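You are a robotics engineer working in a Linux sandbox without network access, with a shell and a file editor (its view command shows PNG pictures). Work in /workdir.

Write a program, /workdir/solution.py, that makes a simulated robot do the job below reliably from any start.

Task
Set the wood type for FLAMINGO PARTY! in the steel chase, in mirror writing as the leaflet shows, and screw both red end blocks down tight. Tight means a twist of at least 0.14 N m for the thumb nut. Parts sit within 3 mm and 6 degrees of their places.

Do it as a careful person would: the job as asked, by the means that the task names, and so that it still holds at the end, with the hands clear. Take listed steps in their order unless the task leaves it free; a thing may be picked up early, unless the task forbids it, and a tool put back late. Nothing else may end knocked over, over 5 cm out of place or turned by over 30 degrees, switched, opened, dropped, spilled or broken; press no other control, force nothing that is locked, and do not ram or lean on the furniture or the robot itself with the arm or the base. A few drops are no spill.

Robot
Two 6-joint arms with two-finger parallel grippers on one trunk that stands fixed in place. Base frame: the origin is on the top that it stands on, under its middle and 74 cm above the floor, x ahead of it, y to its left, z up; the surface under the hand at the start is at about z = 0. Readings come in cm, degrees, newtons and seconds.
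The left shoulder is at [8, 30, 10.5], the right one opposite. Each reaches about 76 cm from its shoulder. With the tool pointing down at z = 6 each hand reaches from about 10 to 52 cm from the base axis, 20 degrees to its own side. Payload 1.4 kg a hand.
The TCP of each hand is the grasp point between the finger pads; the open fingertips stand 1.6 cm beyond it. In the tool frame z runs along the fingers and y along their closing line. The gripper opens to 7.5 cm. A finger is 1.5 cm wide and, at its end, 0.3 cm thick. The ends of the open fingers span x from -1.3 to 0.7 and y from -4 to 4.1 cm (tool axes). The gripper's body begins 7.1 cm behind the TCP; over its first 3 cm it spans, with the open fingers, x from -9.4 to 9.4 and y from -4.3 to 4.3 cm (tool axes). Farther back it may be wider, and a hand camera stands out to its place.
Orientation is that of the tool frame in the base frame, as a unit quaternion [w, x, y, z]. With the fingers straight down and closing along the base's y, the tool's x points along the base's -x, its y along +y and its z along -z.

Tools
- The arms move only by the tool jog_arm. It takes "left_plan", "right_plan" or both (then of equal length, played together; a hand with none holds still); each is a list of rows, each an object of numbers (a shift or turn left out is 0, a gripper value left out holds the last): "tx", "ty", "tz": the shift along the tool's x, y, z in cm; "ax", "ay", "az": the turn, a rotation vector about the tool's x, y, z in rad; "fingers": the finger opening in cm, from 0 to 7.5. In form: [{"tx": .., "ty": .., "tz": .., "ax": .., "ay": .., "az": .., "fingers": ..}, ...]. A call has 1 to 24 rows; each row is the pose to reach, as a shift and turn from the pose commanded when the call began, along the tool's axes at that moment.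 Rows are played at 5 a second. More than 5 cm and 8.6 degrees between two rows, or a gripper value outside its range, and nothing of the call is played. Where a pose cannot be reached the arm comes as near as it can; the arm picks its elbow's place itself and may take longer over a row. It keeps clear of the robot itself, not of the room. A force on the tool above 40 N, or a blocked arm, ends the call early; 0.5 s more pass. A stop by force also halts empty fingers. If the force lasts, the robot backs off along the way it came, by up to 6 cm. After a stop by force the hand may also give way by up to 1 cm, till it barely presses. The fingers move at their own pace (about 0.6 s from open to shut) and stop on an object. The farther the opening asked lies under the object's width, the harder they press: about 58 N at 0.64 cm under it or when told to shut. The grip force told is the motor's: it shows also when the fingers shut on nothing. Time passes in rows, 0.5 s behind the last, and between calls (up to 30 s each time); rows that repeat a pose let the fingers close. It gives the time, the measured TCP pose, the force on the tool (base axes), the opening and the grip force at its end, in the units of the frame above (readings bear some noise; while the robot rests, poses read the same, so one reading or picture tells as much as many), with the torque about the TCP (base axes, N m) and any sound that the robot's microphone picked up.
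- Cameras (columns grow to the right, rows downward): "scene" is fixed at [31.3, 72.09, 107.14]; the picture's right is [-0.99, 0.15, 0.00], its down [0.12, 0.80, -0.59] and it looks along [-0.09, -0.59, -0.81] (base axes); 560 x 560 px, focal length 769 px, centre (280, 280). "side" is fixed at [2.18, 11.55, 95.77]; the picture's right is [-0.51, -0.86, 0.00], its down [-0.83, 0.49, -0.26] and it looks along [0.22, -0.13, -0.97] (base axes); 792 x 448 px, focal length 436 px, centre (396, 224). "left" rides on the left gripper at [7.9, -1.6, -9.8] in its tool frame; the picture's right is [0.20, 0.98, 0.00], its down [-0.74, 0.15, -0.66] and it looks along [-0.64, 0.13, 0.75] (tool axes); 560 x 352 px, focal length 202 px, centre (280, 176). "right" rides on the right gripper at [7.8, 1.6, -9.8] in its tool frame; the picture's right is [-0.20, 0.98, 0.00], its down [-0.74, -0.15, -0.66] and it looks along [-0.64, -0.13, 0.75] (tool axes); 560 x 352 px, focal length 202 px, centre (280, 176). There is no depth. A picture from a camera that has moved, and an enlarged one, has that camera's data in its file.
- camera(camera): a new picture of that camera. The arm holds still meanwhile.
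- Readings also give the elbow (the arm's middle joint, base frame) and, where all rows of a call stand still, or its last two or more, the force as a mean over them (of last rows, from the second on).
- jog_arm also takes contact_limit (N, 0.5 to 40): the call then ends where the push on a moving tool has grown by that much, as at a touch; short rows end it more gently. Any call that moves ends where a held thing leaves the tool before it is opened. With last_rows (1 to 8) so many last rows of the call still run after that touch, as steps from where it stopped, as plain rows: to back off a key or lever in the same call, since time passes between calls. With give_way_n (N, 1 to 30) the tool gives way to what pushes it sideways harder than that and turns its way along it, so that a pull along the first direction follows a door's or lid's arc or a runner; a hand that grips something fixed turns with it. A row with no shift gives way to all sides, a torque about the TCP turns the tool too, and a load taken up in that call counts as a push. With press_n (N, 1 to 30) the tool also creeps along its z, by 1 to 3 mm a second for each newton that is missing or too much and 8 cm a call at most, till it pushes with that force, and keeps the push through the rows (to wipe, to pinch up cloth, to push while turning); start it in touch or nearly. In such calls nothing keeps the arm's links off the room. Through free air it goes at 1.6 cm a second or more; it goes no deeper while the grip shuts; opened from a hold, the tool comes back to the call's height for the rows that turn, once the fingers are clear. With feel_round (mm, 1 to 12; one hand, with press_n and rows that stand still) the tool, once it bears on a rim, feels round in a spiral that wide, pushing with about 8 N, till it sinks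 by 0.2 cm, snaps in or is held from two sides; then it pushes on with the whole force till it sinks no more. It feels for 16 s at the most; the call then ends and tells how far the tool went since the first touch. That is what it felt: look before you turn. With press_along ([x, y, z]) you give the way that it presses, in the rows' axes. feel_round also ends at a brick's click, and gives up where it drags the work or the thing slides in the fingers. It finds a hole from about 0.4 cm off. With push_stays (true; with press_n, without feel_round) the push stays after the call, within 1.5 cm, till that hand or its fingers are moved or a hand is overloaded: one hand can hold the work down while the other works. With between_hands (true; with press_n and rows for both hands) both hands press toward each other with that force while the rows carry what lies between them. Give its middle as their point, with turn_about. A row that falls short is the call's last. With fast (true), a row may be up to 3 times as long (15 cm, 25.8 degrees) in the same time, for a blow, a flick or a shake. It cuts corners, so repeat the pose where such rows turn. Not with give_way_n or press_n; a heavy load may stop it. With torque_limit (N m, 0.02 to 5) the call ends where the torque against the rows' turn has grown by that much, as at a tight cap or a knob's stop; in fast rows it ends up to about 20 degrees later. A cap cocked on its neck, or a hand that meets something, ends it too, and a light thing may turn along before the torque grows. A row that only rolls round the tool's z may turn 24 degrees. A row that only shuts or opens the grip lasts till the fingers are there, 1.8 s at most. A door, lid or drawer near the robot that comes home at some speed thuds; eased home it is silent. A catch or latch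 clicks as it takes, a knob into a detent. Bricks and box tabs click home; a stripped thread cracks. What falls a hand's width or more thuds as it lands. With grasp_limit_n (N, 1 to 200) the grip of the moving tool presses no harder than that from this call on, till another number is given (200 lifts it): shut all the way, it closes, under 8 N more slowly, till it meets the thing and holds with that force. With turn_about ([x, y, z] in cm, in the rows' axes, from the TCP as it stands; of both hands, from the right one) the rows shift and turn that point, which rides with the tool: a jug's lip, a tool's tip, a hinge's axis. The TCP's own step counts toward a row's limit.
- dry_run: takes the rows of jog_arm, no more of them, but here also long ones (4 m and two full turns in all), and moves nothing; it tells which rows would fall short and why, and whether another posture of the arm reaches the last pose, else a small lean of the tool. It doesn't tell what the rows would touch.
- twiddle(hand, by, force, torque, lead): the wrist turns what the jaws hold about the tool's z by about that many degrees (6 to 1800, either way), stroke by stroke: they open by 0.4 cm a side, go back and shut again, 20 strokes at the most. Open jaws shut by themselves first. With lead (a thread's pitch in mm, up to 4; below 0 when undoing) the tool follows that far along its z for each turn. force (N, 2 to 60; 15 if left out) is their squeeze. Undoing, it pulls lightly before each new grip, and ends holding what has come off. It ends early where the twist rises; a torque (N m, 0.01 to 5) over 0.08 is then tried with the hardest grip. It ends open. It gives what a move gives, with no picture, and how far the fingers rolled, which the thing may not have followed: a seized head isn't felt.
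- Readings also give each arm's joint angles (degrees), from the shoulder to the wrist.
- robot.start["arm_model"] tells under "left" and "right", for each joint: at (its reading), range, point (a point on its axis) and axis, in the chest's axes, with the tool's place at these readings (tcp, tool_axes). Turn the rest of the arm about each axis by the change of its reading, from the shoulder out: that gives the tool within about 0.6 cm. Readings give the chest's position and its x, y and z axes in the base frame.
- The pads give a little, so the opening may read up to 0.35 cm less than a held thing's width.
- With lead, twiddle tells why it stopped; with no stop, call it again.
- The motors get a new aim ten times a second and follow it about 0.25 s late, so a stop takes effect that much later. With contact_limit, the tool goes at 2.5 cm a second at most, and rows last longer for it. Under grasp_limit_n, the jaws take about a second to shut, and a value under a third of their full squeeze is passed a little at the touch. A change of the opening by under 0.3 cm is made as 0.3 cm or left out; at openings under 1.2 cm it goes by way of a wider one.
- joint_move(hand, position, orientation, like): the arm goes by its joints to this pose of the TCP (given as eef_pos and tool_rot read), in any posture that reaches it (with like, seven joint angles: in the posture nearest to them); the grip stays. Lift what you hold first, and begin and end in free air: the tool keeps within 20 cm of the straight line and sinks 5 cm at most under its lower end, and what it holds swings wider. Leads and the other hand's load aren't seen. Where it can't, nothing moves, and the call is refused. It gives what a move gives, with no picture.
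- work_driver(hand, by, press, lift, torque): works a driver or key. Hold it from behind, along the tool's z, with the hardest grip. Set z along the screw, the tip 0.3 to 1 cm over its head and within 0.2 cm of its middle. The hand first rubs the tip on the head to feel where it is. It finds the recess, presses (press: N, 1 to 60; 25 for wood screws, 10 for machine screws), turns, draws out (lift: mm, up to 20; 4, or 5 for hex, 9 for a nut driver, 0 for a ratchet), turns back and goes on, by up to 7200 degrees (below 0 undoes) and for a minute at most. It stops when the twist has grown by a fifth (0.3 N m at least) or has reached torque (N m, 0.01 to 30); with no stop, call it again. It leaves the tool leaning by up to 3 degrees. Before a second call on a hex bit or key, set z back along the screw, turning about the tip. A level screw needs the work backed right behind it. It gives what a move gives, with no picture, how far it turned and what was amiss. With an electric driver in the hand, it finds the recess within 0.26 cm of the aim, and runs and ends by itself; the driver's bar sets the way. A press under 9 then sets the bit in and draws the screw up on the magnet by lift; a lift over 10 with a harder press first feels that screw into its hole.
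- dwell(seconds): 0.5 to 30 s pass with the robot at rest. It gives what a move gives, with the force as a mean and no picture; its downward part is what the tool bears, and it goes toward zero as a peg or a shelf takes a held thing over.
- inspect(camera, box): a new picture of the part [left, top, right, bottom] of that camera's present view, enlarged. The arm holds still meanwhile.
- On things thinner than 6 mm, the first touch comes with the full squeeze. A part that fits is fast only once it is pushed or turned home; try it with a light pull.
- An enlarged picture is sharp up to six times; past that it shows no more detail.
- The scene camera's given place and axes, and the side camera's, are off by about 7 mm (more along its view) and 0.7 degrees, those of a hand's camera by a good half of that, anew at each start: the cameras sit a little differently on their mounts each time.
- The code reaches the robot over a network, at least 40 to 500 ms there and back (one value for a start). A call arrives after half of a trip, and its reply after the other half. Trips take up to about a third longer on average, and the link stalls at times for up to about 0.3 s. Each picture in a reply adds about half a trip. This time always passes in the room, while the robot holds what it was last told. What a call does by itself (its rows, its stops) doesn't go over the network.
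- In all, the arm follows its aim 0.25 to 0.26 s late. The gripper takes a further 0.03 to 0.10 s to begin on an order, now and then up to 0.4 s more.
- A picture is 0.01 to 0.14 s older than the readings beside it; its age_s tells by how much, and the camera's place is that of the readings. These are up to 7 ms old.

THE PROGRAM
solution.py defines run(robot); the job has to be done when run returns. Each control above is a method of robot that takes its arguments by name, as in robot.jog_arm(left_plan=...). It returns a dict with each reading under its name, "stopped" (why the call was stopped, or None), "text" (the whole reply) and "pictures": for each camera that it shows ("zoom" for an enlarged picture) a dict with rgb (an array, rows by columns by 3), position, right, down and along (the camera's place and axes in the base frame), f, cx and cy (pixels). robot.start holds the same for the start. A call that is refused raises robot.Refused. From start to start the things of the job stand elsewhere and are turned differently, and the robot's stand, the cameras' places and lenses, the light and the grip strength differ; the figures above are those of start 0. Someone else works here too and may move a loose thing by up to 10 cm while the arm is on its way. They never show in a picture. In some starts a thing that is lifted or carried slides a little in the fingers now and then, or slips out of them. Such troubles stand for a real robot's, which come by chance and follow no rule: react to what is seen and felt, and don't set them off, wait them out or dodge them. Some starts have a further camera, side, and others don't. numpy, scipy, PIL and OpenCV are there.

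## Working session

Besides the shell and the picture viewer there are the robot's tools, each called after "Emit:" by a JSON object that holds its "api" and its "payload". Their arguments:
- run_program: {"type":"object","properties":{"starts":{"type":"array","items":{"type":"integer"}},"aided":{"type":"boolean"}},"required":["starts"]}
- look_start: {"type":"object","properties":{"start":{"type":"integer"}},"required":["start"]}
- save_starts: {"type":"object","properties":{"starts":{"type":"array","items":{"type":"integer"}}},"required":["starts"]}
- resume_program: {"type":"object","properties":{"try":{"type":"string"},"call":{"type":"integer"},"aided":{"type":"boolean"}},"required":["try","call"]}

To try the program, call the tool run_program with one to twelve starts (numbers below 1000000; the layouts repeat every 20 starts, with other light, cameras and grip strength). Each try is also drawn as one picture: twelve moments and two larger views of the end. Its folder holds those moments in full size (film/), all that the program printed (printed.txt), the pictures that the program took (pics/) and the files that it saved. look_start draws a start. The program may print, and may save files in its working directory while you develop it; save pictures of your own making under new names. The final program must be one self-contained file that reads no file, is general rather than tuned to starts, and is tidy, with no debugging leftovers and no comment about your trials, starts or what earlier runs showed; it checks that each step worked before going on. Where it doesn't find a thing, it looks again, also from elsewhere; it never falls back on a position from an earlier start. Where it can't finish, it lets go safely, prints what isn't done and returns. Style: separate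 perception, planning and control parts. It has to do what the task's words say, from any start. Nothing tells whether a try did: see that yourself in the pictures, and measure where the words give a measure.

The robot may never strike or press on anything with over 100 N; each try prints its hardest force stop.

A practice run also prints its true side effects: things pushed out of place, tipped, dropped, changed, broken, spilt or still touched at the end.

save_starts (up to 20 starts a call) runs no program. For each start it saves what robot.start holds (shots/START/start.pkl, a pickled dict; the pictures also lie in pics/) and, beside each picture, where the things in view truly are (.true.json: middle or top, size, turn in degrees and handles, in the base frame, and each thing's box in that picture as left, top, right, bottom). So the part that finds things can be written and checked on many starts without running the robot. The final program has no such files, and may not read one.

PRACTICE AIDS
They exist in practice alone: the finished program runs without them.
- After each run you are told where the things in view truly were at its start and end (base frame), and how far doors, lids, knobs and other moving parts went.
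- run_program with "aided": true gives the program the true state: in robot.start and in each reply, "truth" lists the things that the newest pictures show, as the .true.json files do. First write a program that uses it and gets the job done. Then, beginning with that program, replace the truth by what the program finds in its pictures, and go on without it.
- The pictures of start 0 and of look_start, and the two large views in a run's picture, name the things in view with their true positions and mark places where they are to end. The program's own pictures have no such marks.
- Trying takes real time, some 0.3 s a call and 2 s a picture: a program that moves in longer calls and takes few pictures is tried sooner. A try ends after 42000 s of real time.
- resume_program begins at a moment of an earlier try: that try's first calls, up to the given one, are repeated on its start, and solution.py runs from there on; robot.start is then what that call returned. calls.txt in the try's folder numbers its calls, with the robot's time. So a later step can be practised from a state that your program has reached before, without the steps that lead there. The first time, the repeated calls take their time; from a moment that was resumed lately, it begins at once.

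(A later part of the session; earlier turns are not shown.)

View /workdir/pics/m1.png

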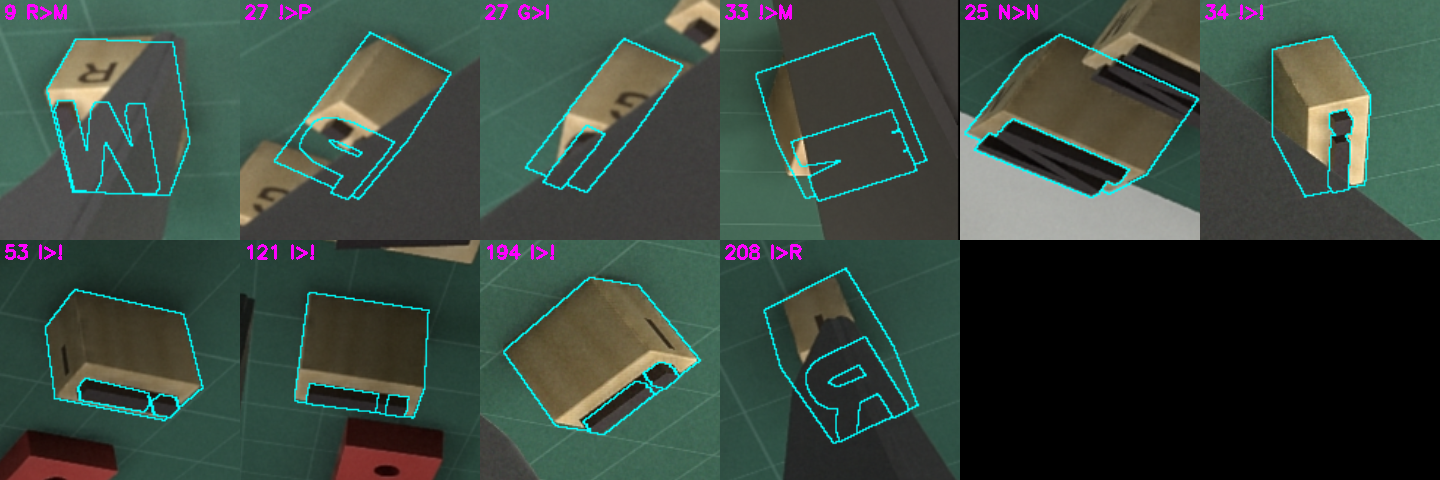

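```bash
cd /workdir/dev; wc -l src/*.py; cat build.sh; cat src/p0*.py
```

```text
  337 src/p0.py
  529 src/p1.py
  157 src/p2.py
  214 src/p3.py
  195 src/p4.py
  276 src/p5.py
 1708 total
#!/bin/bash
# build.sh [experiment.py] | build.sh final
cd /workdir/dev
if [ "$1" = final ]; then cat src/p*.py > ../solution.py; else cat src/p*.py harness.py $1 > ../solution.py; fi
python -m py_compile ../solution.py && wc -l ../solution.py
"""Sets FLAMINGO PARTY! in mirror writing in the steel chase and locks both rows up.

Lengths are in cm, angles in degrees unless a name says otherwise, and a pose is a 4x4 matrix.
The world frame is that of the cutting mat (origin in the middle of its top, axes as the robot's),
because the mat's grid tells each camera exactly where it is.

Parts of this file: geometry, the things of the job, perception, arm models, planning, control
and the job itself.
"""
from dataclasses import dataclass, field, replace
from functools import cached_property

import cv2
import numpy as np
from scipy.spatial.transform import Rotation

# ======================================================================================
# Geometry
# ======================================================================================

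X, Y, Z = np.eye(3)


def frame(rotation=None, position=(0, 0, 0)):
    pose = np.eye(4)
    if rotation is not None:
        pose[:3, :3] = rotation
    pose[:3, 3] = position
    return pose


def shift(x=0.0, y=0.0, z=0.0):
    return frame(position=(x, y, z))


def exp6(step):
    """The pose for a shift (cm) followed in the list by a rotation vector (rad)."""
    return frame(Rotation.from_rotvec(step[3:]).as_matrix(), step[:3])


def log6(pose):
    return np.r_[pose[:3, 3], Rotation.from_matrix(pose[:3, :3]).as_rotvec()]


def turn(axis, degrees, about=(0, 0, 0)):
    rotation = Rotation.from_rotvec(np.radians(degrees) * np.asarray(axis, float)).as_matrix()
    return frame(rotation, about - rotation @ about)


def flat(x, y, z=0.0, yaw=0.0):
    return shift(x, y, z) @ turn(Z, yaw)


def inv(pose):
    return frame(pose[:3, :3].T, -pose[:3, :3].T @ pose[:3, 3])


def apply(pose, points):
    return np.asarray(points, float) @ pose[:3, :3].T + pose[:3, 3]


def skew(v):
    return np.array([[0, -v[2], v[1]], [v[2], 0, -v[0]], [-v[1], v[0], 0]])


def adjoint(pose):
    rotation = pose[:3, :3]
    return np.block([[rotation, skew(pose[:3, 3]) @ rotation], [np.zeros((3, 3)), rotation]])


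def yaw_of(pose):
    return np.degrees(np.arctan2(pose[1, 0] - pose[0, 1], pose[0, 0] + pose[1, 1]))


def tilt_of(pose):
    return np.degrees(np.arccos(np.clip(pose[2, 2], -1, 1)))


def angle_between(a, b):
    return np.degrees(np.linalg.norm(log6(inv(a) @ b)[3:]))


def distance(a, b):
    return np.linalg.norm(a[:3, 3] - b[:3, 3])


def wrap(degrees):
    return (degrees + 180) % 360 - 180


def unit(v):
    return v / np.maximum(np.linalg.norm(v, axis=-1, keepdims=True), 1e-9)


def ramp(value, zero, one):
    return np.clip((value - zero) / (one - zero), 0, 1)


def spread(cm, degrees):
    """Six standard deviations of a pose; each argument is one number or three."""
    return np.r_[np.broadcast_to(cm, 3), np.radians(np.broadcast_to(degrees, 3))]


# ======================================================================================
# The things of the job
# ======================================================================================

MAT_HALF = np.array([15.0, 33.0])
MAT_THICKNESS = 0.6
GRID_PITCH = 2
WORK_AREA = np.array([[-27.0, -52.0], [16.8, 37.0]])   # mat and table, short of leaflet and tray

CHASE_HALF = np.array([5.0, 10.37])
CHASE_TOP = 1.27
CHASE_FLOOR = 0.5
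ROW_X = (2.7, -2.7)
ROW_START = -9.41
STUD_Y, STUD_TOP = 8.31, 2.28

TYPE_LENGTH, TYPE_BODY, TYPE_HEIGHT = 2.6, 2.0, 2.29
END_PLATE, END_HEIGHT, END_FRONT, END_STEP, END_BACK = 0.9, 1.9, -3.4, -2.1, 1.1
NUT_RADIUS, NUT_HEIGHT = 0.98, 1.02
NUT_PITCH_MM = 1.0

# The rows as the leaflet shows them from above, the far one first, each from its closed end on.
ROWS = (('F', 'L', 'A', 'M', 'I', 'N', 'G', 'O'),
        ('flamingo', 'P', 'A', 'R', 'T', 'Y', '!', 'balloon'))

# Width of each block, and the outlines of its raised face in 0.1 mm (x: up the letter, y: left).
TYPE_FACES = {
    'F': (1.58, '104,-62 104,62 72,62 72,-30 5,-30 5,59 -27,59 -27,-30 -104,-30 -104,-62'),
    'L': (1.60, '104,-63 104,-30 -71,-30 -71,62 -104,62 -104,-63'),
    'A': (2.00, '104,20 -104,81 -104,50 -51,34 -51,-34 -104,-50 -104,-81 104,-20'
                ' | 68,0 -18,-24 -18,24'),
    'M': (2.07, '104,86 -104,86 -104,56 60,56 -104,12 -104,-12 60,-56 -104,-56 -104,-86 104,-86'
                ' 104,-41 -50,0 104,41'),
    'I': (1.21, '104,17 -104,17 -104,-17 104,-17'),
    'N': (1.81, '104,74 -104,74 -104,33 55,-42 -104,-42 -104,-74 104,-74 104,-32 -55,43 104,43'),
    'G': (1.99, '104,25 92,54 70,72 56,76 45,46 62,34 73,14 70,-20 51,-40 32,-46 -21,-47 -51,-36'
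                ' -67,-19 -72,-4 -71,25 -56,51 -25,51 -25,11 6,11 6,82 -64,83 -88,58 -97,38'
                ' -102,9 -101,-16 -91,-41 -68,-64 -44,-74 -10,-80 20,-80 53,-74 77,-60 99,-30'
                ' 104,-10'),
    'O': (2.02, '104,12 94,43 74,65 40,79 0,84 -40,79 -74,65 -94,43 -104,12 -104,-12 -94,-43'
                ' -74,-65 -40,-79 0,-84 40,-79 74,-65 94,-43 104,-12'
                ' | 73,10 63,30 44,44 16,51 -16,51 -44,44 -63,30 -73,10 -73,-10 -63,-30 -44,-44'
                ' -16,-51 16,-51 44,-44 63,-30 73,-10'),
    'P': (1.73, '96,43 79,61 55,70 26,71 -3,63 -16,52 -29,29 -30,-36 -104,-36 -104,-69 104,-69'
                ' 104,16 | 66,26 71,12 71,-36 4,-36 3,11 11,26 25,35 53,34'),
    'R': (1.90, '92,50 79,62 63,69 26,69 0,58 -11,46 -17,33 -104,76 -104,40 -25,-1 -25,-45'
                ' -104,-45 -104,-78 104,-78 104,13 101,33'
                ' | 64,29 72,11 71,-45 9,-45 9,11 14,24 23,31 45,36'),
    'T': (1.79, '104,72 71,72 71,17 -104,17 -104,-17 71,-17 71,-72 104,-72'),
    'Y': (1.89, '104,77 -16,17 -104,17 -104,-17 -16,-17 104,-77 104,-42 20,0 104,42'),
    '!': (1.21, '-66,15 -104,15 -104,-15 -66,-15 | 104,15 -40,12 -40,-12 104,-15'),
    'flamingo': (2.05, '109,41 101,60 90,67 77,65 86,54 81,35 66,35 44,50 23,52 8,42 -9,35 -28,12'
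                       ' -109,12 -109,1 -31,1 -31,-7 -109,-9 -109,-22 -31,-22 -18,-46 -19,-67'
                       ' 4,-53 16,-42 30,-11 32,8 28,32 40,31 52,22 67,16 101,17 109,26'),
    'balloon': (1.66, '114,-9 113,11 102,32 81,47 58,53 30,50 15,44 -1,31 -13,9 -35,16 -55,13'
                      ' -77,-5 -94,-3 -106,7 -112,6 -106,-3 -86,-14 -73,-11 -47,9 -36,9 -14,-1'
                      ' -6,-24 6,-38 16,-45 40,-53 65,-52 86,-44 104,-29'),
}
SAME_UPSIDE_DOWN = ('I', 'N', 'O')


@dataclass(eq=False)
class Prism:
    outlines: list
    bottom: float
    top: float
    is_mark: bool = False   # a raised face or a hole, as against the body

    @cached_property
    def corners(self):
        """All corners of the bottom, and those of the top."""
        plan = np.vstack(self.outlines)
        return np.array([np.c_[plan, np.full(len(plan), z)] for z in (self.bottom, self.top)])

    @cached_property
    def spans(self):
        """Which of the corners belong to each outline."""
        ends = np.cumsum([len(outline) for outline in self.outlines])
        return [slice(end - len(outline), end) for end, outline in zip(ends, self.outlines)]


@dataclass(eq=False)
class Shape:
    """A kind of part. Its frame lies in its underside, with x across the row."""
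    name: str
    body: str               # colour classes
    mark: str
    prisms: list

    @cached_property
    def corners(self):
        return np.vstack([corners for prism in self.prisms for corners in prism.corners])

    @cached_property
    def low(self):
        return self.corners.min(0)

    @cached_property
    def high(self):
        return self.corners.max(0)

    @cached_property
    def middle(self):
        return (self.low + self.high) / 2

    @cached_property
    def radius(self):
        return np.linalg.norm(self.high - self.low) / 2

    @property
    def width(self):
        return self.high[1] - self.low[1]

    @cached_property
    def without_foot(self):
        sunk = CHASE_TOP - CHASE_FLOOR
        return replace(self, prisms=[replace(p, bottom=max(p.bottom, sunk)) for p in self.prisms])

    @cached_property
    def edges(self):
        """Points along all edges, and the edges' directions there."""
        lines = []
        for prism in self.prisms:
            for corners in prism.corners[:1 + (prism.top > prism.bottom)]:
                for span in prism.spans:
                    lines += zip(corners[span], np.roll(corners[span], 1, 0))
            if prism.corners.shape[1] == 4 and not prism.is_mark:
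                lines += zip(*prism.corners)
        return along_lines(lines, 0.12)


def along_lines(lines, step):
    points, directions = [], []
    for a, b in lines:
        count = max(1, round(np.linalg.norm(b - a) / step))
        points.append(a + np.outer((np.arange(count) + 0.5) / count, b - a))
        directions.append(np.tile(unit(b - a), (count, 1)))
    return np.vstack(points), np.vstack(directions)


def rectangle(half_x, y0, y1):
    return np.array([[-half_x, y0], [half_x, y0], [half_x, y1], [-half_x, y1]])


def circle(radius, corners=32):
    angles = np.arange(corners) * 2 * np.pi / corners
    return radius * np.c_[np.cos(angles), np.sin(angles)]


def type_block(name, width, face):
    outlines = [np.array([pair.split(',') for pair in text.split()], float) / 100
                for text in face.split('|')]
    return Shape(name, 'wood', 'ink', [
        Prism([rectangle(TYPE_LENGTH / 2, -width / 2, width / 2)], 0, TYPE_BODY),
        Prism(outlines, TYPE_BODY, TYPE_HEIGHT, is_mark=True)])


TYPE = {name: type_block(name, *face) for name, face in TYPE_FACES.items()}
END_BLOCK = Shape('end block', 'red', 'hole', [
    Prism([rectangle(TYPE_LENGTH / 2, END_STEP, END_BACK)], 0, END_PLATE),
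    Prism([circle(0.35, 20)], END_PLATE, END_PLATE, is_mark=True),
    Prism([rectangle(TYPE_LENGTH / 2, END_FRONT, END_STEP)], 0, END_HEIGHT)])
NUT = Shape('thumb nut', 'brass', 'hole', [
    Prism([circle(NUT_RADIUS)], 0, NUT_HEIGHT),
    Prism([circle(0.33, 20)], NUT_HEIGHT, NUT_HEIGHT, is_mark=True)])
SHAPES_BY_COLOUR = {'wood': list(TYPE.values()), 'red': [END_BLOCK], 'brass': [NUT]}


@dataclass(eq=False)
class Part:
    shape: Shape
    pose: np.ndarray
    quality: float = 1.0    # how well the picture bore it out, up to 1
    evidence: float = 0.0   # area of the picture that it explains (cm2)

    @property
    def centre(self):
        return apply(self.pose, self.shape.middle)


@dataclass
class Bench:
    """What is known to lie where."""
    chase: np.ndarray = None
    loose: list = field(default_factory=list)
    seated: list = field(default_factory=list)    # (shape, pose in the chase's frame)

    def seated_parts(self):
        return [Part(shape, self.chase @ pose) for shape, pose in self.seated]

    def parts(self):
        return self.loose + self.seated_parts()

    def wanted(self, shape):
        """How many parts of this kind are still outside the chase."""
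        stock = 2 if shape in (END_BLOCK, NUT) else sum(row.count(shape.name) for row in ROWS)
        return stock - sum(kind is shape for kind, _ in self.seated)

    def of_kind(self, shape):
        return [part for part in self.loose if part.shape is shape]

    def note(self, part):
        """Takes in a part that was seen, in place of what was thought to be there or be it."""
        self.loose = [old for old in self.loose if np.linalg.norm(old.centre - part.centre) > 1.1]
        self.loose.append(part)
        if len(self.of_kind(part.shape)) > self.wanted(part.shape):
            self.loose.remove(self.of_kind(part.shape)[0])

    def forget(self, part):
        self.loose = [other for other in self.loose if other is not part]

    def floor(self, points):
        """The height of table, mat or chase under each point."""
        heights = np.where((np.abs(points[..., :2]) > MAT_HALF).any(-1), -MAT_THICKNESS, 0.0)
        if self.chase is None:
            return heights
        local = np.abs(apply(inv(self.chase), points))
        in_row = (np.abs(local[..., 0] - ROW_X[0]) < 1.45) & (local[..., 1] < -ROW_START + 0.1)
        on_chase = (local[..., :2] < CHASE_HALF).all(-1)
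        return np.where(on_chase, np.where(in_row, CHASE_FLOOR, CHASE_TOP), heights)

    def rest(self, shape, point, attitude):
        """The pose of a part that rests at a point, and how far the truth may differ from it."""
        centred = shift(point[0], point[1]) @ attitude @ shift(*-shape.middle)
        corners = apply(centred, shape.corners)
        floors = self.floor(corners)
        lifts = floors - corners[:, 2]
        upward = np.abs(attitude[2, :3]) > 0.7
        level = np.abs(attitude[2, :3]).max() > 0.9999
        firm = level and (np.ptp(floors) == 0 or np.median(floors) == floors.max() == 0)
        sink, tilt = (0.02, 0.3) if firm else (0.25, 10)
        return shift(z=lifts.max()) @ centred, spread(np.where(upward, sink, 1), np.where(upward, 20, tilt))
```

```bash
cd /workdir/dev; cat src/p1*.py
```

```text
# ======================================================================================
# Perception: pictures and colours
# ======================================================================================

MAT_COLOUR = np.array([47.0, 78.0, 64.5], np.float32)   # every camera is balanced to see this
BODY, MARK = 1, 2


def sample(image, pixels):
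    grid = pixels.reshape(len(pixels), -1, 2).astype(np.float32)
    values = cv2.remap(image, grid[..., 0], grid[..., 1], cv2.INTER_LINEAR)
    return values.reshape(pixels.shape[:-1] + image.shape[2:])


def told_pose(picture):
    """Where the robot believes the camera to be, in its base frame."""
    axes = np.array([picture['right'], picture['down'], picture['along']], float).T
    left, _, right = np.linalg.svd(axes)
    return frame(left @ right, picture['position'])


class Camera:
    """A pinhole camera somewhere in the world."""

    def __init__(self, size, focal, centre, pose):
        self.size, self.focal, self.centre, self.pose = np.array(size), focal, np.array(centre), pose

    def depth(self, points):
        return (np.asarray(points, float) - self.pose[:3, 3]) @ self.pose[:3, 2]

    def project(self, points):
        local = (np.asarray(points, float) - self.pose[:3, 3]) @ self.pose[:3, :3]
        return local[..., :2] / np.maximum(local[..., 2:], 1e-3) * self.focal + self.centre

    def on_plane(self, pixel, z):
        ray = self.pose[:3, :3] @ np.r_[(pixel - self.centre) / self.focal, 1]
        return self.pose[:3, 3] + ray * (z - self.pose[2, 3]) / min(ray[2], -1e-3)

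    def scale(self, point):
        """Pixels per cm at that point."""
        return self.focal / max(self.depth(point), 1e-3)

    def elevation(self, point):
        """How steeply the camera looks down on a point."""
        return np.degrees(np.arcsin(unit(self.pose[:3, 3] - point)[2]))

    def inside(self, pixels, margin=0.0):
        return ((pixels >= margin) & (pixels <= self.size - 1 - margin)).all(-1)

    def shows(self, point, radius=0.0):
        return self.depth(point) > 3 and self.inside(self.project(point), radius * self.scale(point))

    def across(self, points, directions):
        """Pixels of world points on edges, and the edges' normals in the picture."""
        pixels = self.project(points)
        tangents = unit(self.project(points + 0.01 * directions) - pixels)
        return pixels, tangents[:, ::-1] * (-1, 1)

    def pull(self, pose, points, normals):
        """How far points of a thing move along these picture normals for a step of its pose."""
        to_camera = inv(self.pose) @ pose
        local = apply(to_camera, points)
        slant = (normals * local[:, :2]).sum(1) / local[:, 2]
        linear = (np.c_[normals, -slant] * self.focal / local[:, 2:]) @ to_camera[:3, :3]
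        return np.c_[linear, np.cross(points, linear)]

    def draw(self, shape, pose):
        """The picture that a part would give: 0, BODY or MARK for each pixel."""
        image = np.zeros(self.size[::-1], np.uint8)
        from_below = apply(inv(pose), self.pose[:3, 3])[2] < shape.high[2]
        for prism in sorted(shape.prisms, key=lambda p: from_below and not p.is_mark):
            bottom, top = (16 * self.project(apply(pose, prism.corners))).clip(-1e6, 1e6)
            if not prism.is_mark:
                cv2.fillConvexPoly(image, cv2.convexHull(np.int32([*bottom, *top])), BODY, shift=4)
                continue
            layers = min(2 + int(np.linalg.norm(top[0] - bottom[0]) / 32), 12)
            for layer in np.int32(np.linspace(bottom, top, layers)):
                cv2.fillPoly(image, [layer[span] for span in prism.spans], MARK, shift=4)
        return image


class View(Camera):
    """A picture, with its camera's place in the world and its colour balance."""

    def __init__(self, picture, pose, gain=1.0):
        self.rgb, self.gain = np.asarray(picture['rgb'], np.float32), gain
        self.located = False    # whether the mat's grid bore the pose out
        super().__init__(self.rgb.shape[1::-1], picture['f'],
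                         (picture['cx'] - 0.5, picture['cy'] - 0.5), pose)

    def from_above(self, image, z, low, high, step):
        """An image of this view laid out on a level plane, indexed by x and y."""
        x, y = np.meshgrid(*(np.arange(a, b, step) for a, b in zip(low, high)), indexing='ij')
        points = np.dstack([x, y, np.full_like(x, z)])
        return sample(image, self.project(points).clip(-9, 9999)) * (self.depth(points) > 3)

    @cached_property
    def smooth(self):
        return cv2.GaussianBlur(self.rgb * np.float32(self.gain), (0, 0), 0.7)

    @cached_property
    def colours(self):
        """For each colour class, how much each pixel looks like it (0 to 1)."""
        r, g, b = cv2.split(self.smooth + 4)
        redness, warmth, light = np.log(r / g), np.log(g / b), (r + g + b) / 3
        red = ramp(redness, 0.42, 0.58)
        brass = ramp(warmth, 0.56, 0.68) * (1 - red)
        green = ramp(redness, -0.16, -0.28) * (1 - brass)
        warm = ramp(warmth, 0.12, 0.22)
        grey = (1 - green) * (1 - red) * (1 - warm)
        ink = grey * ramp(light, 125, 95)
        wood = warm * ramp(redness, -0.16, -0.03) * (1 - red) * (1 - brass)
        # On a blurred edge the bright wood lends its hue to the ink: part the two by brightness.
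        around = np.ones((5, 5))
        darkest, brightest = cv2.erode(r, around), cv2.dilate(r, around)
        lent = wood * cv2.dilate(ink, around) * ramp((r - darkest) / (brightest - darkest + 1), 0.6, 0.4)
        return {'red': red, 'brass': brass, 'green': green, 'wood': wood - lent, 'ink': ink + lent,
                'steel': grey * ramp(light, 70, 100), 'hole': ramp(r, 130, 90)}


class Patch:
    """The surroundings of a point in a view at a set scale, to hold drawings of parts against."""
    FINE = 3

    def __init__(self, view, shape, point, radius, pixels_per_cm):
        zoom, side = pixels_per_cm / view.scale(point), 2 * round(radius * pixels_per_cm) + 1
        offset = side // 2 - zoom * view.project(point)
        votes = np.dstack([2 * view.colours[name] - 1 for name in (shape.body, shape.mark)])
        self.votes = cv2.warpAffine(cv2.GaussianBlur(votes, (0, 0), 0.25 / min(zoom, 1)),
                                    np.c_[zoom * np.eye(2), offset], (side, side), borderValue=(-0.5, -0.5))
        self.camera = Camera((side * self.FINE,) * 2, view.focal * zoom * self.FINE,
                             (view.centre * zoom + offset + 0.5) * self.FINE - 0.5, view.pose)

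    def coverage(self, shape, pose):
        """For each pixel, the shares that the part's body and mark would cover."""
        drawn = self.camera.draw(shape, pose)
        masks = cv2.merge([cv2.compare(drawn, label, cv2.CMP_EQ) for label in (BODY, MARK)])
        return np.float32(cv2.resize(masks, self.votes.shape[:2], interpolation=cv2.INTER_AREA)) / 255


def mat_mask(rgb):
    r, g, b = np.moveaxis(cv2.GaussianBlur(rgb, (0, 0), 0.8), 2, 0)
    return ((g - r) / (g + r + 10) > 0.11) & (g > 0.95 * b)


def colour_gain(view):
    """The gains that give the mat its known colour; None where too little of it shows."""
    mask = mat_mask(view.rgb)
    return MAT_COLOUR / np.median(view.rgb[mask], 0) if mask.mean() > 0.04 else None


def peak_offset(before, top, after):
    return np.clip(0.5 * (before - after) / np.minimum(before - 2 * top + after, -1e-6), -1, 1)


def robust_weights(misses, sigma):
    return 1 / sigma ** 2 / (1 + (misses / sigma / 2) ** 2) ** 2


# ======================================================================================
# Perception: where a camera is, by the mat's border and grid
# ======================================================================================

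def grid_pieces():
    xs, ys = (np.arange(1 - half, half, GRID_PITCH) for half in MAT_HALF)
    pieces = [((x, y + 1, 0), Y) for x in xs for y in ys[:-1]]
    pieces += [((x + 1, y, 0), X) for x in xs[:-1] for y in ys]
    return (np.array(column, float) for column in zip(*pieces))


def outline_points(half, z, step):
    """Points around a level rectangle; the picture normals of these point outwards."""
    corners = np.c_[rectangle(half[0], -half[1], half[1]), np.full(4, z)]
    return along_lines(zip(corners, np.roll(corners, -1, 0)), step)


GRID_POINTS, GRID_DIRECTIONS = grid_pieces()
BORDER_POINTS, BORDER_DIRECTIONS = outline_points(MAT_HALF, 0, 1.0)


class CameraLocator:
    """Moves a view's pose until the mat's border and grid lie where the picture shows them."""

    def __init__(self, view, covariance):
        self.view, self.guess = view, view.pose
        self.prior = np.linalg.inv(covariance)      # of a step in the camera's own frame
        self.information = self.prior
        ahead = np.c_[np.eye(2, 3), -skew(Z * view.pose[2, 3])[:2]]
        self.doubt = np.sqrt(np.linalg.eigvalsh(ahead @ covariance @ ahead.T).max())   # cm on the mat
        self.green = mat_mask(view.rgb).astype(np.float32)
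        self.clear = cv2.erode(self.green, np.ones((5, 5)))
        grey = np.log(view.rgb @ np.float32([0.4, 0.4, 0.2]) + 10) * self.clear
        fine, coarse = (cv2.GaussianBlur(grey, (0, 0), sigma)
                        / np.maximum(cv2.GaussianBlur(self.clear, (0, 0), sigma), 1e-3)
                        for sigma in (0.7, 2.2))
        self.ridges = np.clip((fine - coarse) * 100, -6, 6)

    def locate(self):
        """True if the view's pose is now borne out by the picture."""
        view = self.view
        if self.green.mean() < 0.04:
            return False
        if self.doubt < 0.45:
            if self.follow_grid((4, 3, 2, 1.5))[1]:
                return True
            view.pose = self.guess
        for reach in (40, 20, 8, 5):
            points, normals, targets = self.border(reach)
            self.solve(points, normals, targets, 0.15, reach / 6)
        rough, scatter = view.pose, np.linalg.cholesky(np.linalg.inv(self.information))
        best = (-1, False, self.guess, self.prior)
        steps = np.random.default_rng(0).normal(size=(30, 6)) @ scatter.T
        for step in [np.zeros(6), *steps]:
            view.pose = rough @ exp6(step)
            score, good = self.follow_grid((8, 6, 4, 3, 2, 1.5))
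            on_border = self.border(2)[0]
            on_ends = np.count_nonzero(np.abs(on_border[:, 1]) == MAT_HALF[1])
            # The grid repeats: unless the guess is close, only a side and an end tell the square.
            good &= self.doubt < 0.45 or min(on_ends, len(on_border) - on_ends) >= 5
            if score + len(on_border) > best[0]:
                best = (score + len(on_border), good, view.pose, self.information)
            if good and len(on_border) >= 0.8 * len(points):
                break
        _, good, pose, self.information = best
        view.pose = pose if good else self.guess
        return good

    def follow_grid(self, reaches):
        for reach in reaches:
            points, normals, targets, strength, tried = self.grid(reach)
            misses = self.solve(points, normals, targets, strength ** 2 / 4, 0.14 * reach ** 1.4)
        fitting = np.abs(misses) < 0.5
        return strength[fitting].sum(), fitting.sum() > max(25, 0.6 * tried)

    def grid(self, reach):
        view = self.view
        seen = (view.depth(GRID_POINTS) > 4) & view.inside(view.project(GRID_POINTS))
        points, directions = GRID_POINTS[seen], GRID_DIRECTIONS[seen]
        if not len(points):
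            return points, np.zeros((0, 2)), np.zeros(0), np.zeros(0), 0
        pixels, normals = view.across(points, directions)
        beside = view.project(points + 0.1 * np.cross(directions, Z)) - pixels
        pitch = np.abs((beside * normals).sum(1)) * GRID_PITCH / 0.1
        offsets = np.arange(-np.ceil(reach) - 1, np.ceil(reach) + 1.01, 0.5)
        line = view.project(points[:, None] + np.linspace(-0.85, 0.85, 14)[:, None] * directions[:, None])
        probes = line[:, :, None] + normals[:, None, None] * offsets[:, None]
        clear = sample(self.clear, probes) > 0.99
        counts = clear.sum(1)
        profile = (sample(self.ridges, probes) * clear).sum(1) / np.maximum(counts, 1)
        allowed = (counts >= 8) & (np.abs(offsets) <= np.minimum(reach, 0.45 * pitch)[:, None])
        allowed &= (pitch > 6)[:, None]
        rows = np.arange(len(points))
        at = np.argmax(np.where(allowed, profile, -9), 1).clip(1, len(offsets) - 2)
        before, top, after = (profile[rows, at + k] for k in (-1, 0, 1))
        found = allowed[rows, at] & (top >= np.maximum(before, after)) & (top > 0)
        found &= np.minimum(counts[rows, at - 1], counts[rows, at + 1]) >= 8
        targets = (pixels * normals).sum(1) + offsets[at] + 0.5 * peak_offset(before, top, after)
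        return (points[found], normals[found], targets[found], np.minimum(top[found], 2),
                allowed.any(1).sum())

    def border(self, reach):
        view = self.view
        seen = (view.depth(BORDER_POINTS) > 3) & view.inside(view.project(BORDER_POINTS), -reach)
        points = BORDER_POINTS[seen]
        if not len(points):
            return points, np.zeros((0, 2)), np.zeros(0)
        pixels, normals = view.across(points, BORDER_DIRECTIONS[seen])
        offsets = np.arange(-reach - 5, reach + 6.0)
        probes = pixels[:, None] + normals[:, None] * offsets[:, None]
        green, bright = sample(self.green, probes) > 0.5, sample(view.rgb, probes).min(2) > 70
        ends = green[:, :-6] & green[:, 2:-4] & ~green[:, 3:-3] & ~green[:, 6:] & bright[:, 6:]
        outermost = ends.shape[1] - 1 - np.argmax(ends[:, ::-1], 1)
        targets = (pixels * normals).sum(1) + offsets[outermost + 2]
        found = ends.any(1)
        return points[found], normals[found], targets[found]

    def solve(self, points, normals, targets, weights, sigma):
        view = self.view
        for _ in range(3):
            misses = targets - (view.project(points) * normals).sum(1)
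            pull = -view.pull(np.eye(4), points, normals) @ adjoint(view.pose)
            weighted = pull.T * weights * robust_weights(misses, sigma)
            self.information = weighted @ pull + self.prior
            gradient = weighted @ misses + self.prior @ log6(inv(view.pose) @ self.guess)
            view.pose = view.pose @ exp6(np.linalg.solve(self.information, gradient))
        return misses


PLAN_STEP = 0.4


def find_rectangle(plan, origin, half, yaws):
    """The pose of the rectangle that covers the highest values of a plan, and their mean."""
    reach = round(np.linalg.norm(half) / PLAN_STEP) + 1
    plan = cv2.copyMakeBorder(np.float32(plan), *[reach] * 4, cv2.BORDER_CONSTANT, value=0)
    best = (-np.inf, None)
    for yaw in yaws:
        corners = apply(turn(Z, yaw), np.c_[rectangle(half[0], -half[1], half[1]), np.zeros(4)])
        stencil = np.zeros((2 * reach + 1,) * 2, np.float32)
        cv2.fillConvexPoly(stencil, np.int32(16 * (corners[:, 1::-1] / PLAN_STEP + reach)), 1, shift=4)
        _, score, _, cell = cv2.minMaxLoc(cv2.matchTemplate(plan, stencil, cv2.TM_CCORR))
        if score > best[0]:
            best = (score, flat(*(origin + PLAN_STEP * np.array(cell[::-1])), 0, yaw))
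    return best[1], best[0] * PLAN_STEP ** 2 / (4 * half.prod())


def find_mat(pictures):
    """The mat's rough pose in the base frame, or None. What one camera misses, another sees."""
    low, high = np.array([0, -70]), np.array([70, 70])
    plans = []
    for picture in pictures:
        view = View(picture, told_pose(picture))
        plans.append(view.from_above(np.float32(mat_mask(view.rgb)), MAT_THICKNESS, low, high, PLAN_STEP))
    plan = np.minimum(sum(plans), 1) + 0.5 * sum(plans)
    rough, cover = find_rectangle(plan, low, MAT_HALF, range(-20, 21))
    return shift(z=MAT_THICKNESS) @ rough if cover > 0.4 else None


# ======================================================================================
# Perception: the chase, the parts and the fingertips
# ======================================================================================

CHASE_POINTS, CHASE_DIRECTIONS = outline_points(CHASE_HALF, CHASE_TOP, 0.25)
GOOD_FIT = 0.72


def find_edges(view, pixels, normals, sides, reach):
    """Where the colour changes as expected along each normal, as offsets from the pixels.

    sides lists for each point and colour class +1 where the class should lie behind the edge,
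    -1 where it should lie ahead of it and 0 where it doesn't matter.
    """
    offsets = np.arange(-reach - 3, reach + 3.01, 0.5)
    probes = pixels[:, None] + normals[:, None] * offsets[:, None]
    likeness = sum(sample(view.colours[name], probes) * sign[:, None] for name, sign in sides.items())
    change = (likeness[:, :-12] + likeness[:, 2:-10] - likeness[:, 10:-2] - likeness[:, 12:]) / 2
    rgb = sample(view.smooth, probes)
    slope = np.linalg.norm(rgb[:, 2:] - rgb[:, :-2], axis=2)
    offsets = offsets[6:-6]
    merit = np.clip(change, 0, 1) * np.sqrt(slope[:, 5:-5]) * np.exp(-(offsets / reach) ** 2 / 2)
    rows, at = np.arange(len(pixels)), np.argmax(merit, 1)
    found = change[rows, at] > 0.3
    at = at + np.argmax([slope[rows, at + 5 + k] for k in range(-2, 3)], 0) - 2
    fine = peak_offset(*(slope[rows, at + 5 + k] for k in (-1, 0, 1)))
    return 0.5 * (at + fine) - reach, found & view.inside(pixels, 3)


def improve_pose(view, pose, points, normals, targets, sigma, guess, freedom):
    """Gauss-Newton steps that bring edge points onto their targets, held back by a guess."""
    prior = np.diag(1 / freedom ** 2)
    for _ in range(3):
        misses = targets - (view.project(apply(pose, points)) * normals).sum(1)
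        pull = view.pull(pose, points, normals)
        weighted = pull.T * robust_weights(misses, sigma) / 8   # neighbouring points err alike
        pose = pose @ exp6(np.linalg.solve(weighted @ pull + prior,
                                           weighted @ misses + prior @ log6(inv(pose) @ guess)))
    return pose, misses


def fit_chase(view, guess, slack=0.5, need_end=False):
    """The chase's pose by the outer edges of its top, or None where they don't fit."""
    pose, freedom = guess, spread((slack, slack / 2, 1e-3), (1e-2, 1e-2, 3 * slack))
    first = np.ceil(slack * view.focal / view.pose[2, 3] + 1)
    for reach in (first, max(3, first // 2), 2, 2):
        pixels, normals = view.across(apply(pose, CHASE_POINTS), CHASE_DIRECTIONS @ pose[:3, :3].T)
        sides = {'steel': np.full(len(pixels), 0.3), 'green': np.full(len(pixels), -0.3)}
        offsets, found = find_edges(view, pixels, normals, sides, reach)
        targets = (pixels * normals).sum(1) + offsets
        pose, misses = improve_pose(view, pose, CHASE_POINTS[found], normals[found], targets[found],
                                    reach / 6, guess, freedom)
    on_side = np.abs(CHASE_DIRECTIONS[found][np.abs(misses) < 0.7, 1]) > 0.5
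    return pose if on_side.sum() >= 25 and (~on_side).sum() >= 20 * need_end else None


def find_chase(view):
    """Looks for the chase all over the mat; both of its ends have to be in the picture."""
    steel = view.colours['steel'] - view.colours['green']
    plan = view.from_above(steel, CHASE_TOP, -MAT_HALF, MAT_HALF, PLAN_STEP)
    rough, cover = find_rectangle(plan, -MAT_HALF, CHASE_HALF, range(-40, 41, 2))
    return fit_chase(view, rough, 1.0, need_end=True) if cover > 0.4 else None


def judge(view, shape, pose):
    """The part at that pose, with how well the picture agrees."""
    scale = 40
    patch = Patch(view, shape, apply(pose, shape.middle), 1.3 * shape.radius + 0.2, scale)
    cover = patch.coverage(shape, pose)
    (body, mark), (body_area, mark_area) = (cover * patch.votes).sum((0, 1)), cover.sum((0, 1))
    quality = min((body + mark) / (body_area + mark_area + 1), (mark + 20) / (mark_area + 20) + 0.4)
    return Part(shape, pose, quality, (body + mark) / scale ** 2)


def fit_part(view, shape, guess, freedom, slack=0.3):
    """Moves a part from a guess till its edges lie on those in the picture."""
    pose, (all_points, directions) = guess, shape.edges
    first = max(3, np.ceil(slack * view.scale(apply(guess, shape.middle))))
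    for reach in (first, max(3, first // 1.5), max(3, first // 3), 3, 2):
        drawn = view.draw(shape, pose)
        pixels, normals = view.across(apply(pose, all_points), directions @ pose[:3, :3].T)
        behind, ahead = (drawn[tuple(np.int32((pixels + k * normals + 0.5).clip(0, view.size - 1)).T[::-1])]
                         for k in (-1.6, 1.6))
        visible = behind != ahead
        if visible.sum() < 12:
            break
        points, pixels, normals = all_points[visible], pixels[visible], normals[visible]
        sides = {name: 1.0 * (behind[visible] == label) - (ahead[visible] == label)
                 for name, label in ((shape.body, BODY), (shape.mark, MARK))}
        offsets, found = find_edges(view, pixels, normals, sides, reach)
        targets = (pixels * normals).sum(1) + offsets
        pose, _ = improve_pose(view, pose, points[found], normals[found], targets[found],
                               reach / 4, guess, freedom)
    return judge(view, shape, pose)


def shortlist(view, point, candidates, slack, count):
    """The best of many (shape, pose) guesses near a point, each slid to its best place."""
    scale = 12
    radius = max(shape.radius for shape, _ in candidates)
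    patch = Patch(view, candidates[0][0], point, 1.15 * radius + slack, scale)
    margin = round(slack * scale)
    ranked = []
    for shape, pose in candidates:
        stencil = patch.coverage(shape, pose)[margin:-margin, margin:-margin]
        _, score, _, at = cv2.minMaxLoc(cv2.matchTemplate(patch.votes, stencil, cv2.TM_CCORR))
        ranked.append((score, shape, pose, (np.array(at) - margin) * patch.FINE))
    ranked.sort(key=lambda entry: -entry[0])
    chosen = []
    for _, shape, pose, slide in ranked:
        if not any(shape is s and angle_between(pose, p) < 18 for s, p in chosen):
            middle = apply(pose, shape.middle)
            moved = patch.camera.on_plane(patch.camera.project(middle) + slide, middle[2])
            chosen.append((shape, shift(*(moved - middle)) @ pose))
        if len(chosen) == count:
            break
    return chosen


def recognise(view, bench, colour, point):
    """The loose part of that colour near a point, by trying every kind in every direction."""
    excess = np.abs(point[:2]) - MAT_HALF
    outward = np.eye(3)[np.argmax(excess)] * np.sign(point)
    candidates = []
    for shape in SHAPES_BY_COLOUR[colour]:
        for tilt in (0, 20) if -0.8 < excess.max() < 2 else (0,):
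            for yaw in range(0, 1 if shape is NUT else 360, 15):
                attitude = turn(np.cross(Z, outward), tilt) @ turn(Z, yaw)
                candidates.append((shape, bench.rest(shape, point, attitude)[0]))
    return best_of(fit_loose(view, bench, *entry) for entry in shortlist(view, point, candidates, 1.2, 6))


def fit_loose(view, bench, shape, pose):
    """Fits a loose part, given that it rests on something."""
    return fit_part(view, shape, *bench.rest(shape, apply(pose, shape.middle), frame(pose[:3, :3])))


def identify(view, bench, part):
    """A second, closer opinion on a known part: its kind, its way round and its exact pose."""
    middle = part.centre
    attitudes = [frame(part.pose[:3, :3]) @ turn(Z, yaw) for yaw in ((0, 180) if part.shape.body == 'wood' else (0,))]
    candidates = [(shape, bench.rest(shape, middle, attitude)[0])
                  for shape in SHAPES_BY_COLOUR[part.shape.body] for attitude in attitudes]
    found = best_of(fit_loose(view, bench, *entry) for entry in shortlist(view, middle, candidates, 0.9, 3))
    return found if found.quality > GOOD_FIT + 0.1 else best_of([found, recognise(view, bench, part.shape.body, middle)])


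def fit_held(view, tool, shape, hold):
    """A part between the fingers. It can only have slid along the pads or swung between them."""
    closing = np.abs(hold[1, :3]) > 0.7
    freedom = spread(np.where(closing, 0.1, 0.3), np.where(closing, 10, 1.5))
    part = fit_part(view, shape, tool @ hold, freedom)
    if part.quality > GOOD_FIT + 0.1:
        return part
    candidates = [(shape, tool @ turn(Y, angle, Z * 1.2) @ hold) for angle in range(-48, 49, 8)]
    loose = spread(np.where(closing, 0.15, 1), np.where(closing, 15, 3))
    return best_of([part] + [fit_part(view, shape, pose, loose)
                             for _, pose in shortlist(view, apply(tool @ hold, shape.middle), candidates, 1.0, 3)])


def fit_seated(view, shape, pose):
    """A part in a row of the chase, whose walls hide its foot."""
    part = fit_part(view, shape.without_foot, pose, spread((0.3, 0.5, 0.3), 5), 0.45)
    return Part(shape, part.pose, part.quality, part.evidence)


def best_of(parts):
    return max(parts, key=lambda part: part.evidence * abs(part.quality))


def is_gone(view, part):
    """True where the picture shows mostly bare mat or table in a part's place."""
    covered = view.draw(part.shape, part.pose) > 0
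    return (view.colours['green'] + view.colours['steel'])[covered].mean() > 0.4


def spots(view, colour, known):
    """Places in the work area where a colour shows that the known parts don't explain."""
    image = view.colours[colour].copy()
    if colour == 'wood':
        image += view.colours['ink'] * ramp(cv2.blur(image, (7, 7)), 0.15, 0.4)
    for part in known:
        if view.shows(part.centre, -part.shape.radius):
            image[cv2.dilate(view.draw(part.shape, part.pose), np.ones((3, 3))) > 0] = 0
    step, height = 0.25, 0.7 if colour == 'brass' else 1.2
    plan = view.from_above(image, height, WORK_AREA[0] - 2, WORK_AREA[1] + 2, step)
    plan = cv2.GaussianBlur(plan, (0, 0), 0.8 / step)
    peaks = np.argwhere((plan == cv2.dilate(plan, np.ones((9, 9)))) & (plan > 0.27))
    points = np.c_[WORK_AREA[0] - 2 + step * peaks, np.full(len(peaks), height)]
    within = ((points[:, :2] > WORK_AREA[0]) & (points[:, :2] < WORK_AREA[1])).all(1)
    return points[within][np.argsort(-plan[tuple(peaks[within].T)])]


def find_fingertip(view, expected):
    """The pixel of a fingertip's outermost corner, which points to the top of the picture."""
    scale = view.focal / 13
    dark = cv2.morphologyEx(np.uint8(view.colours['ink'] > 0.5), cv2.MORPH_OPEN, np.ones((3, 3)))
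    _, pieces = cv2.connectedComponents(dark)
    rows, columns = np.indices(dark.shape)
    near = np.hypot(columns - expected[0], rows - expected[1]) < 1.8 * scale
    fingers = np.intersect1d(pieces[near], pieces[-1])
    finger = near & np.isin(pieces, fingers[fingers > 0])
    if not finger.any():
        return None
    top = rows[finger].min()
    slices = [columns[finger & (rows == round(top + cm * scale))] for cm in (0.12, 0.4)]
    if not (0.12 < len(slices[0]) / scale < 0.55 and 0.3 < len(slices[1]) / scale < 0.95):
        return None
    return np.array([slices[0].mean(), top - 0.5])
```

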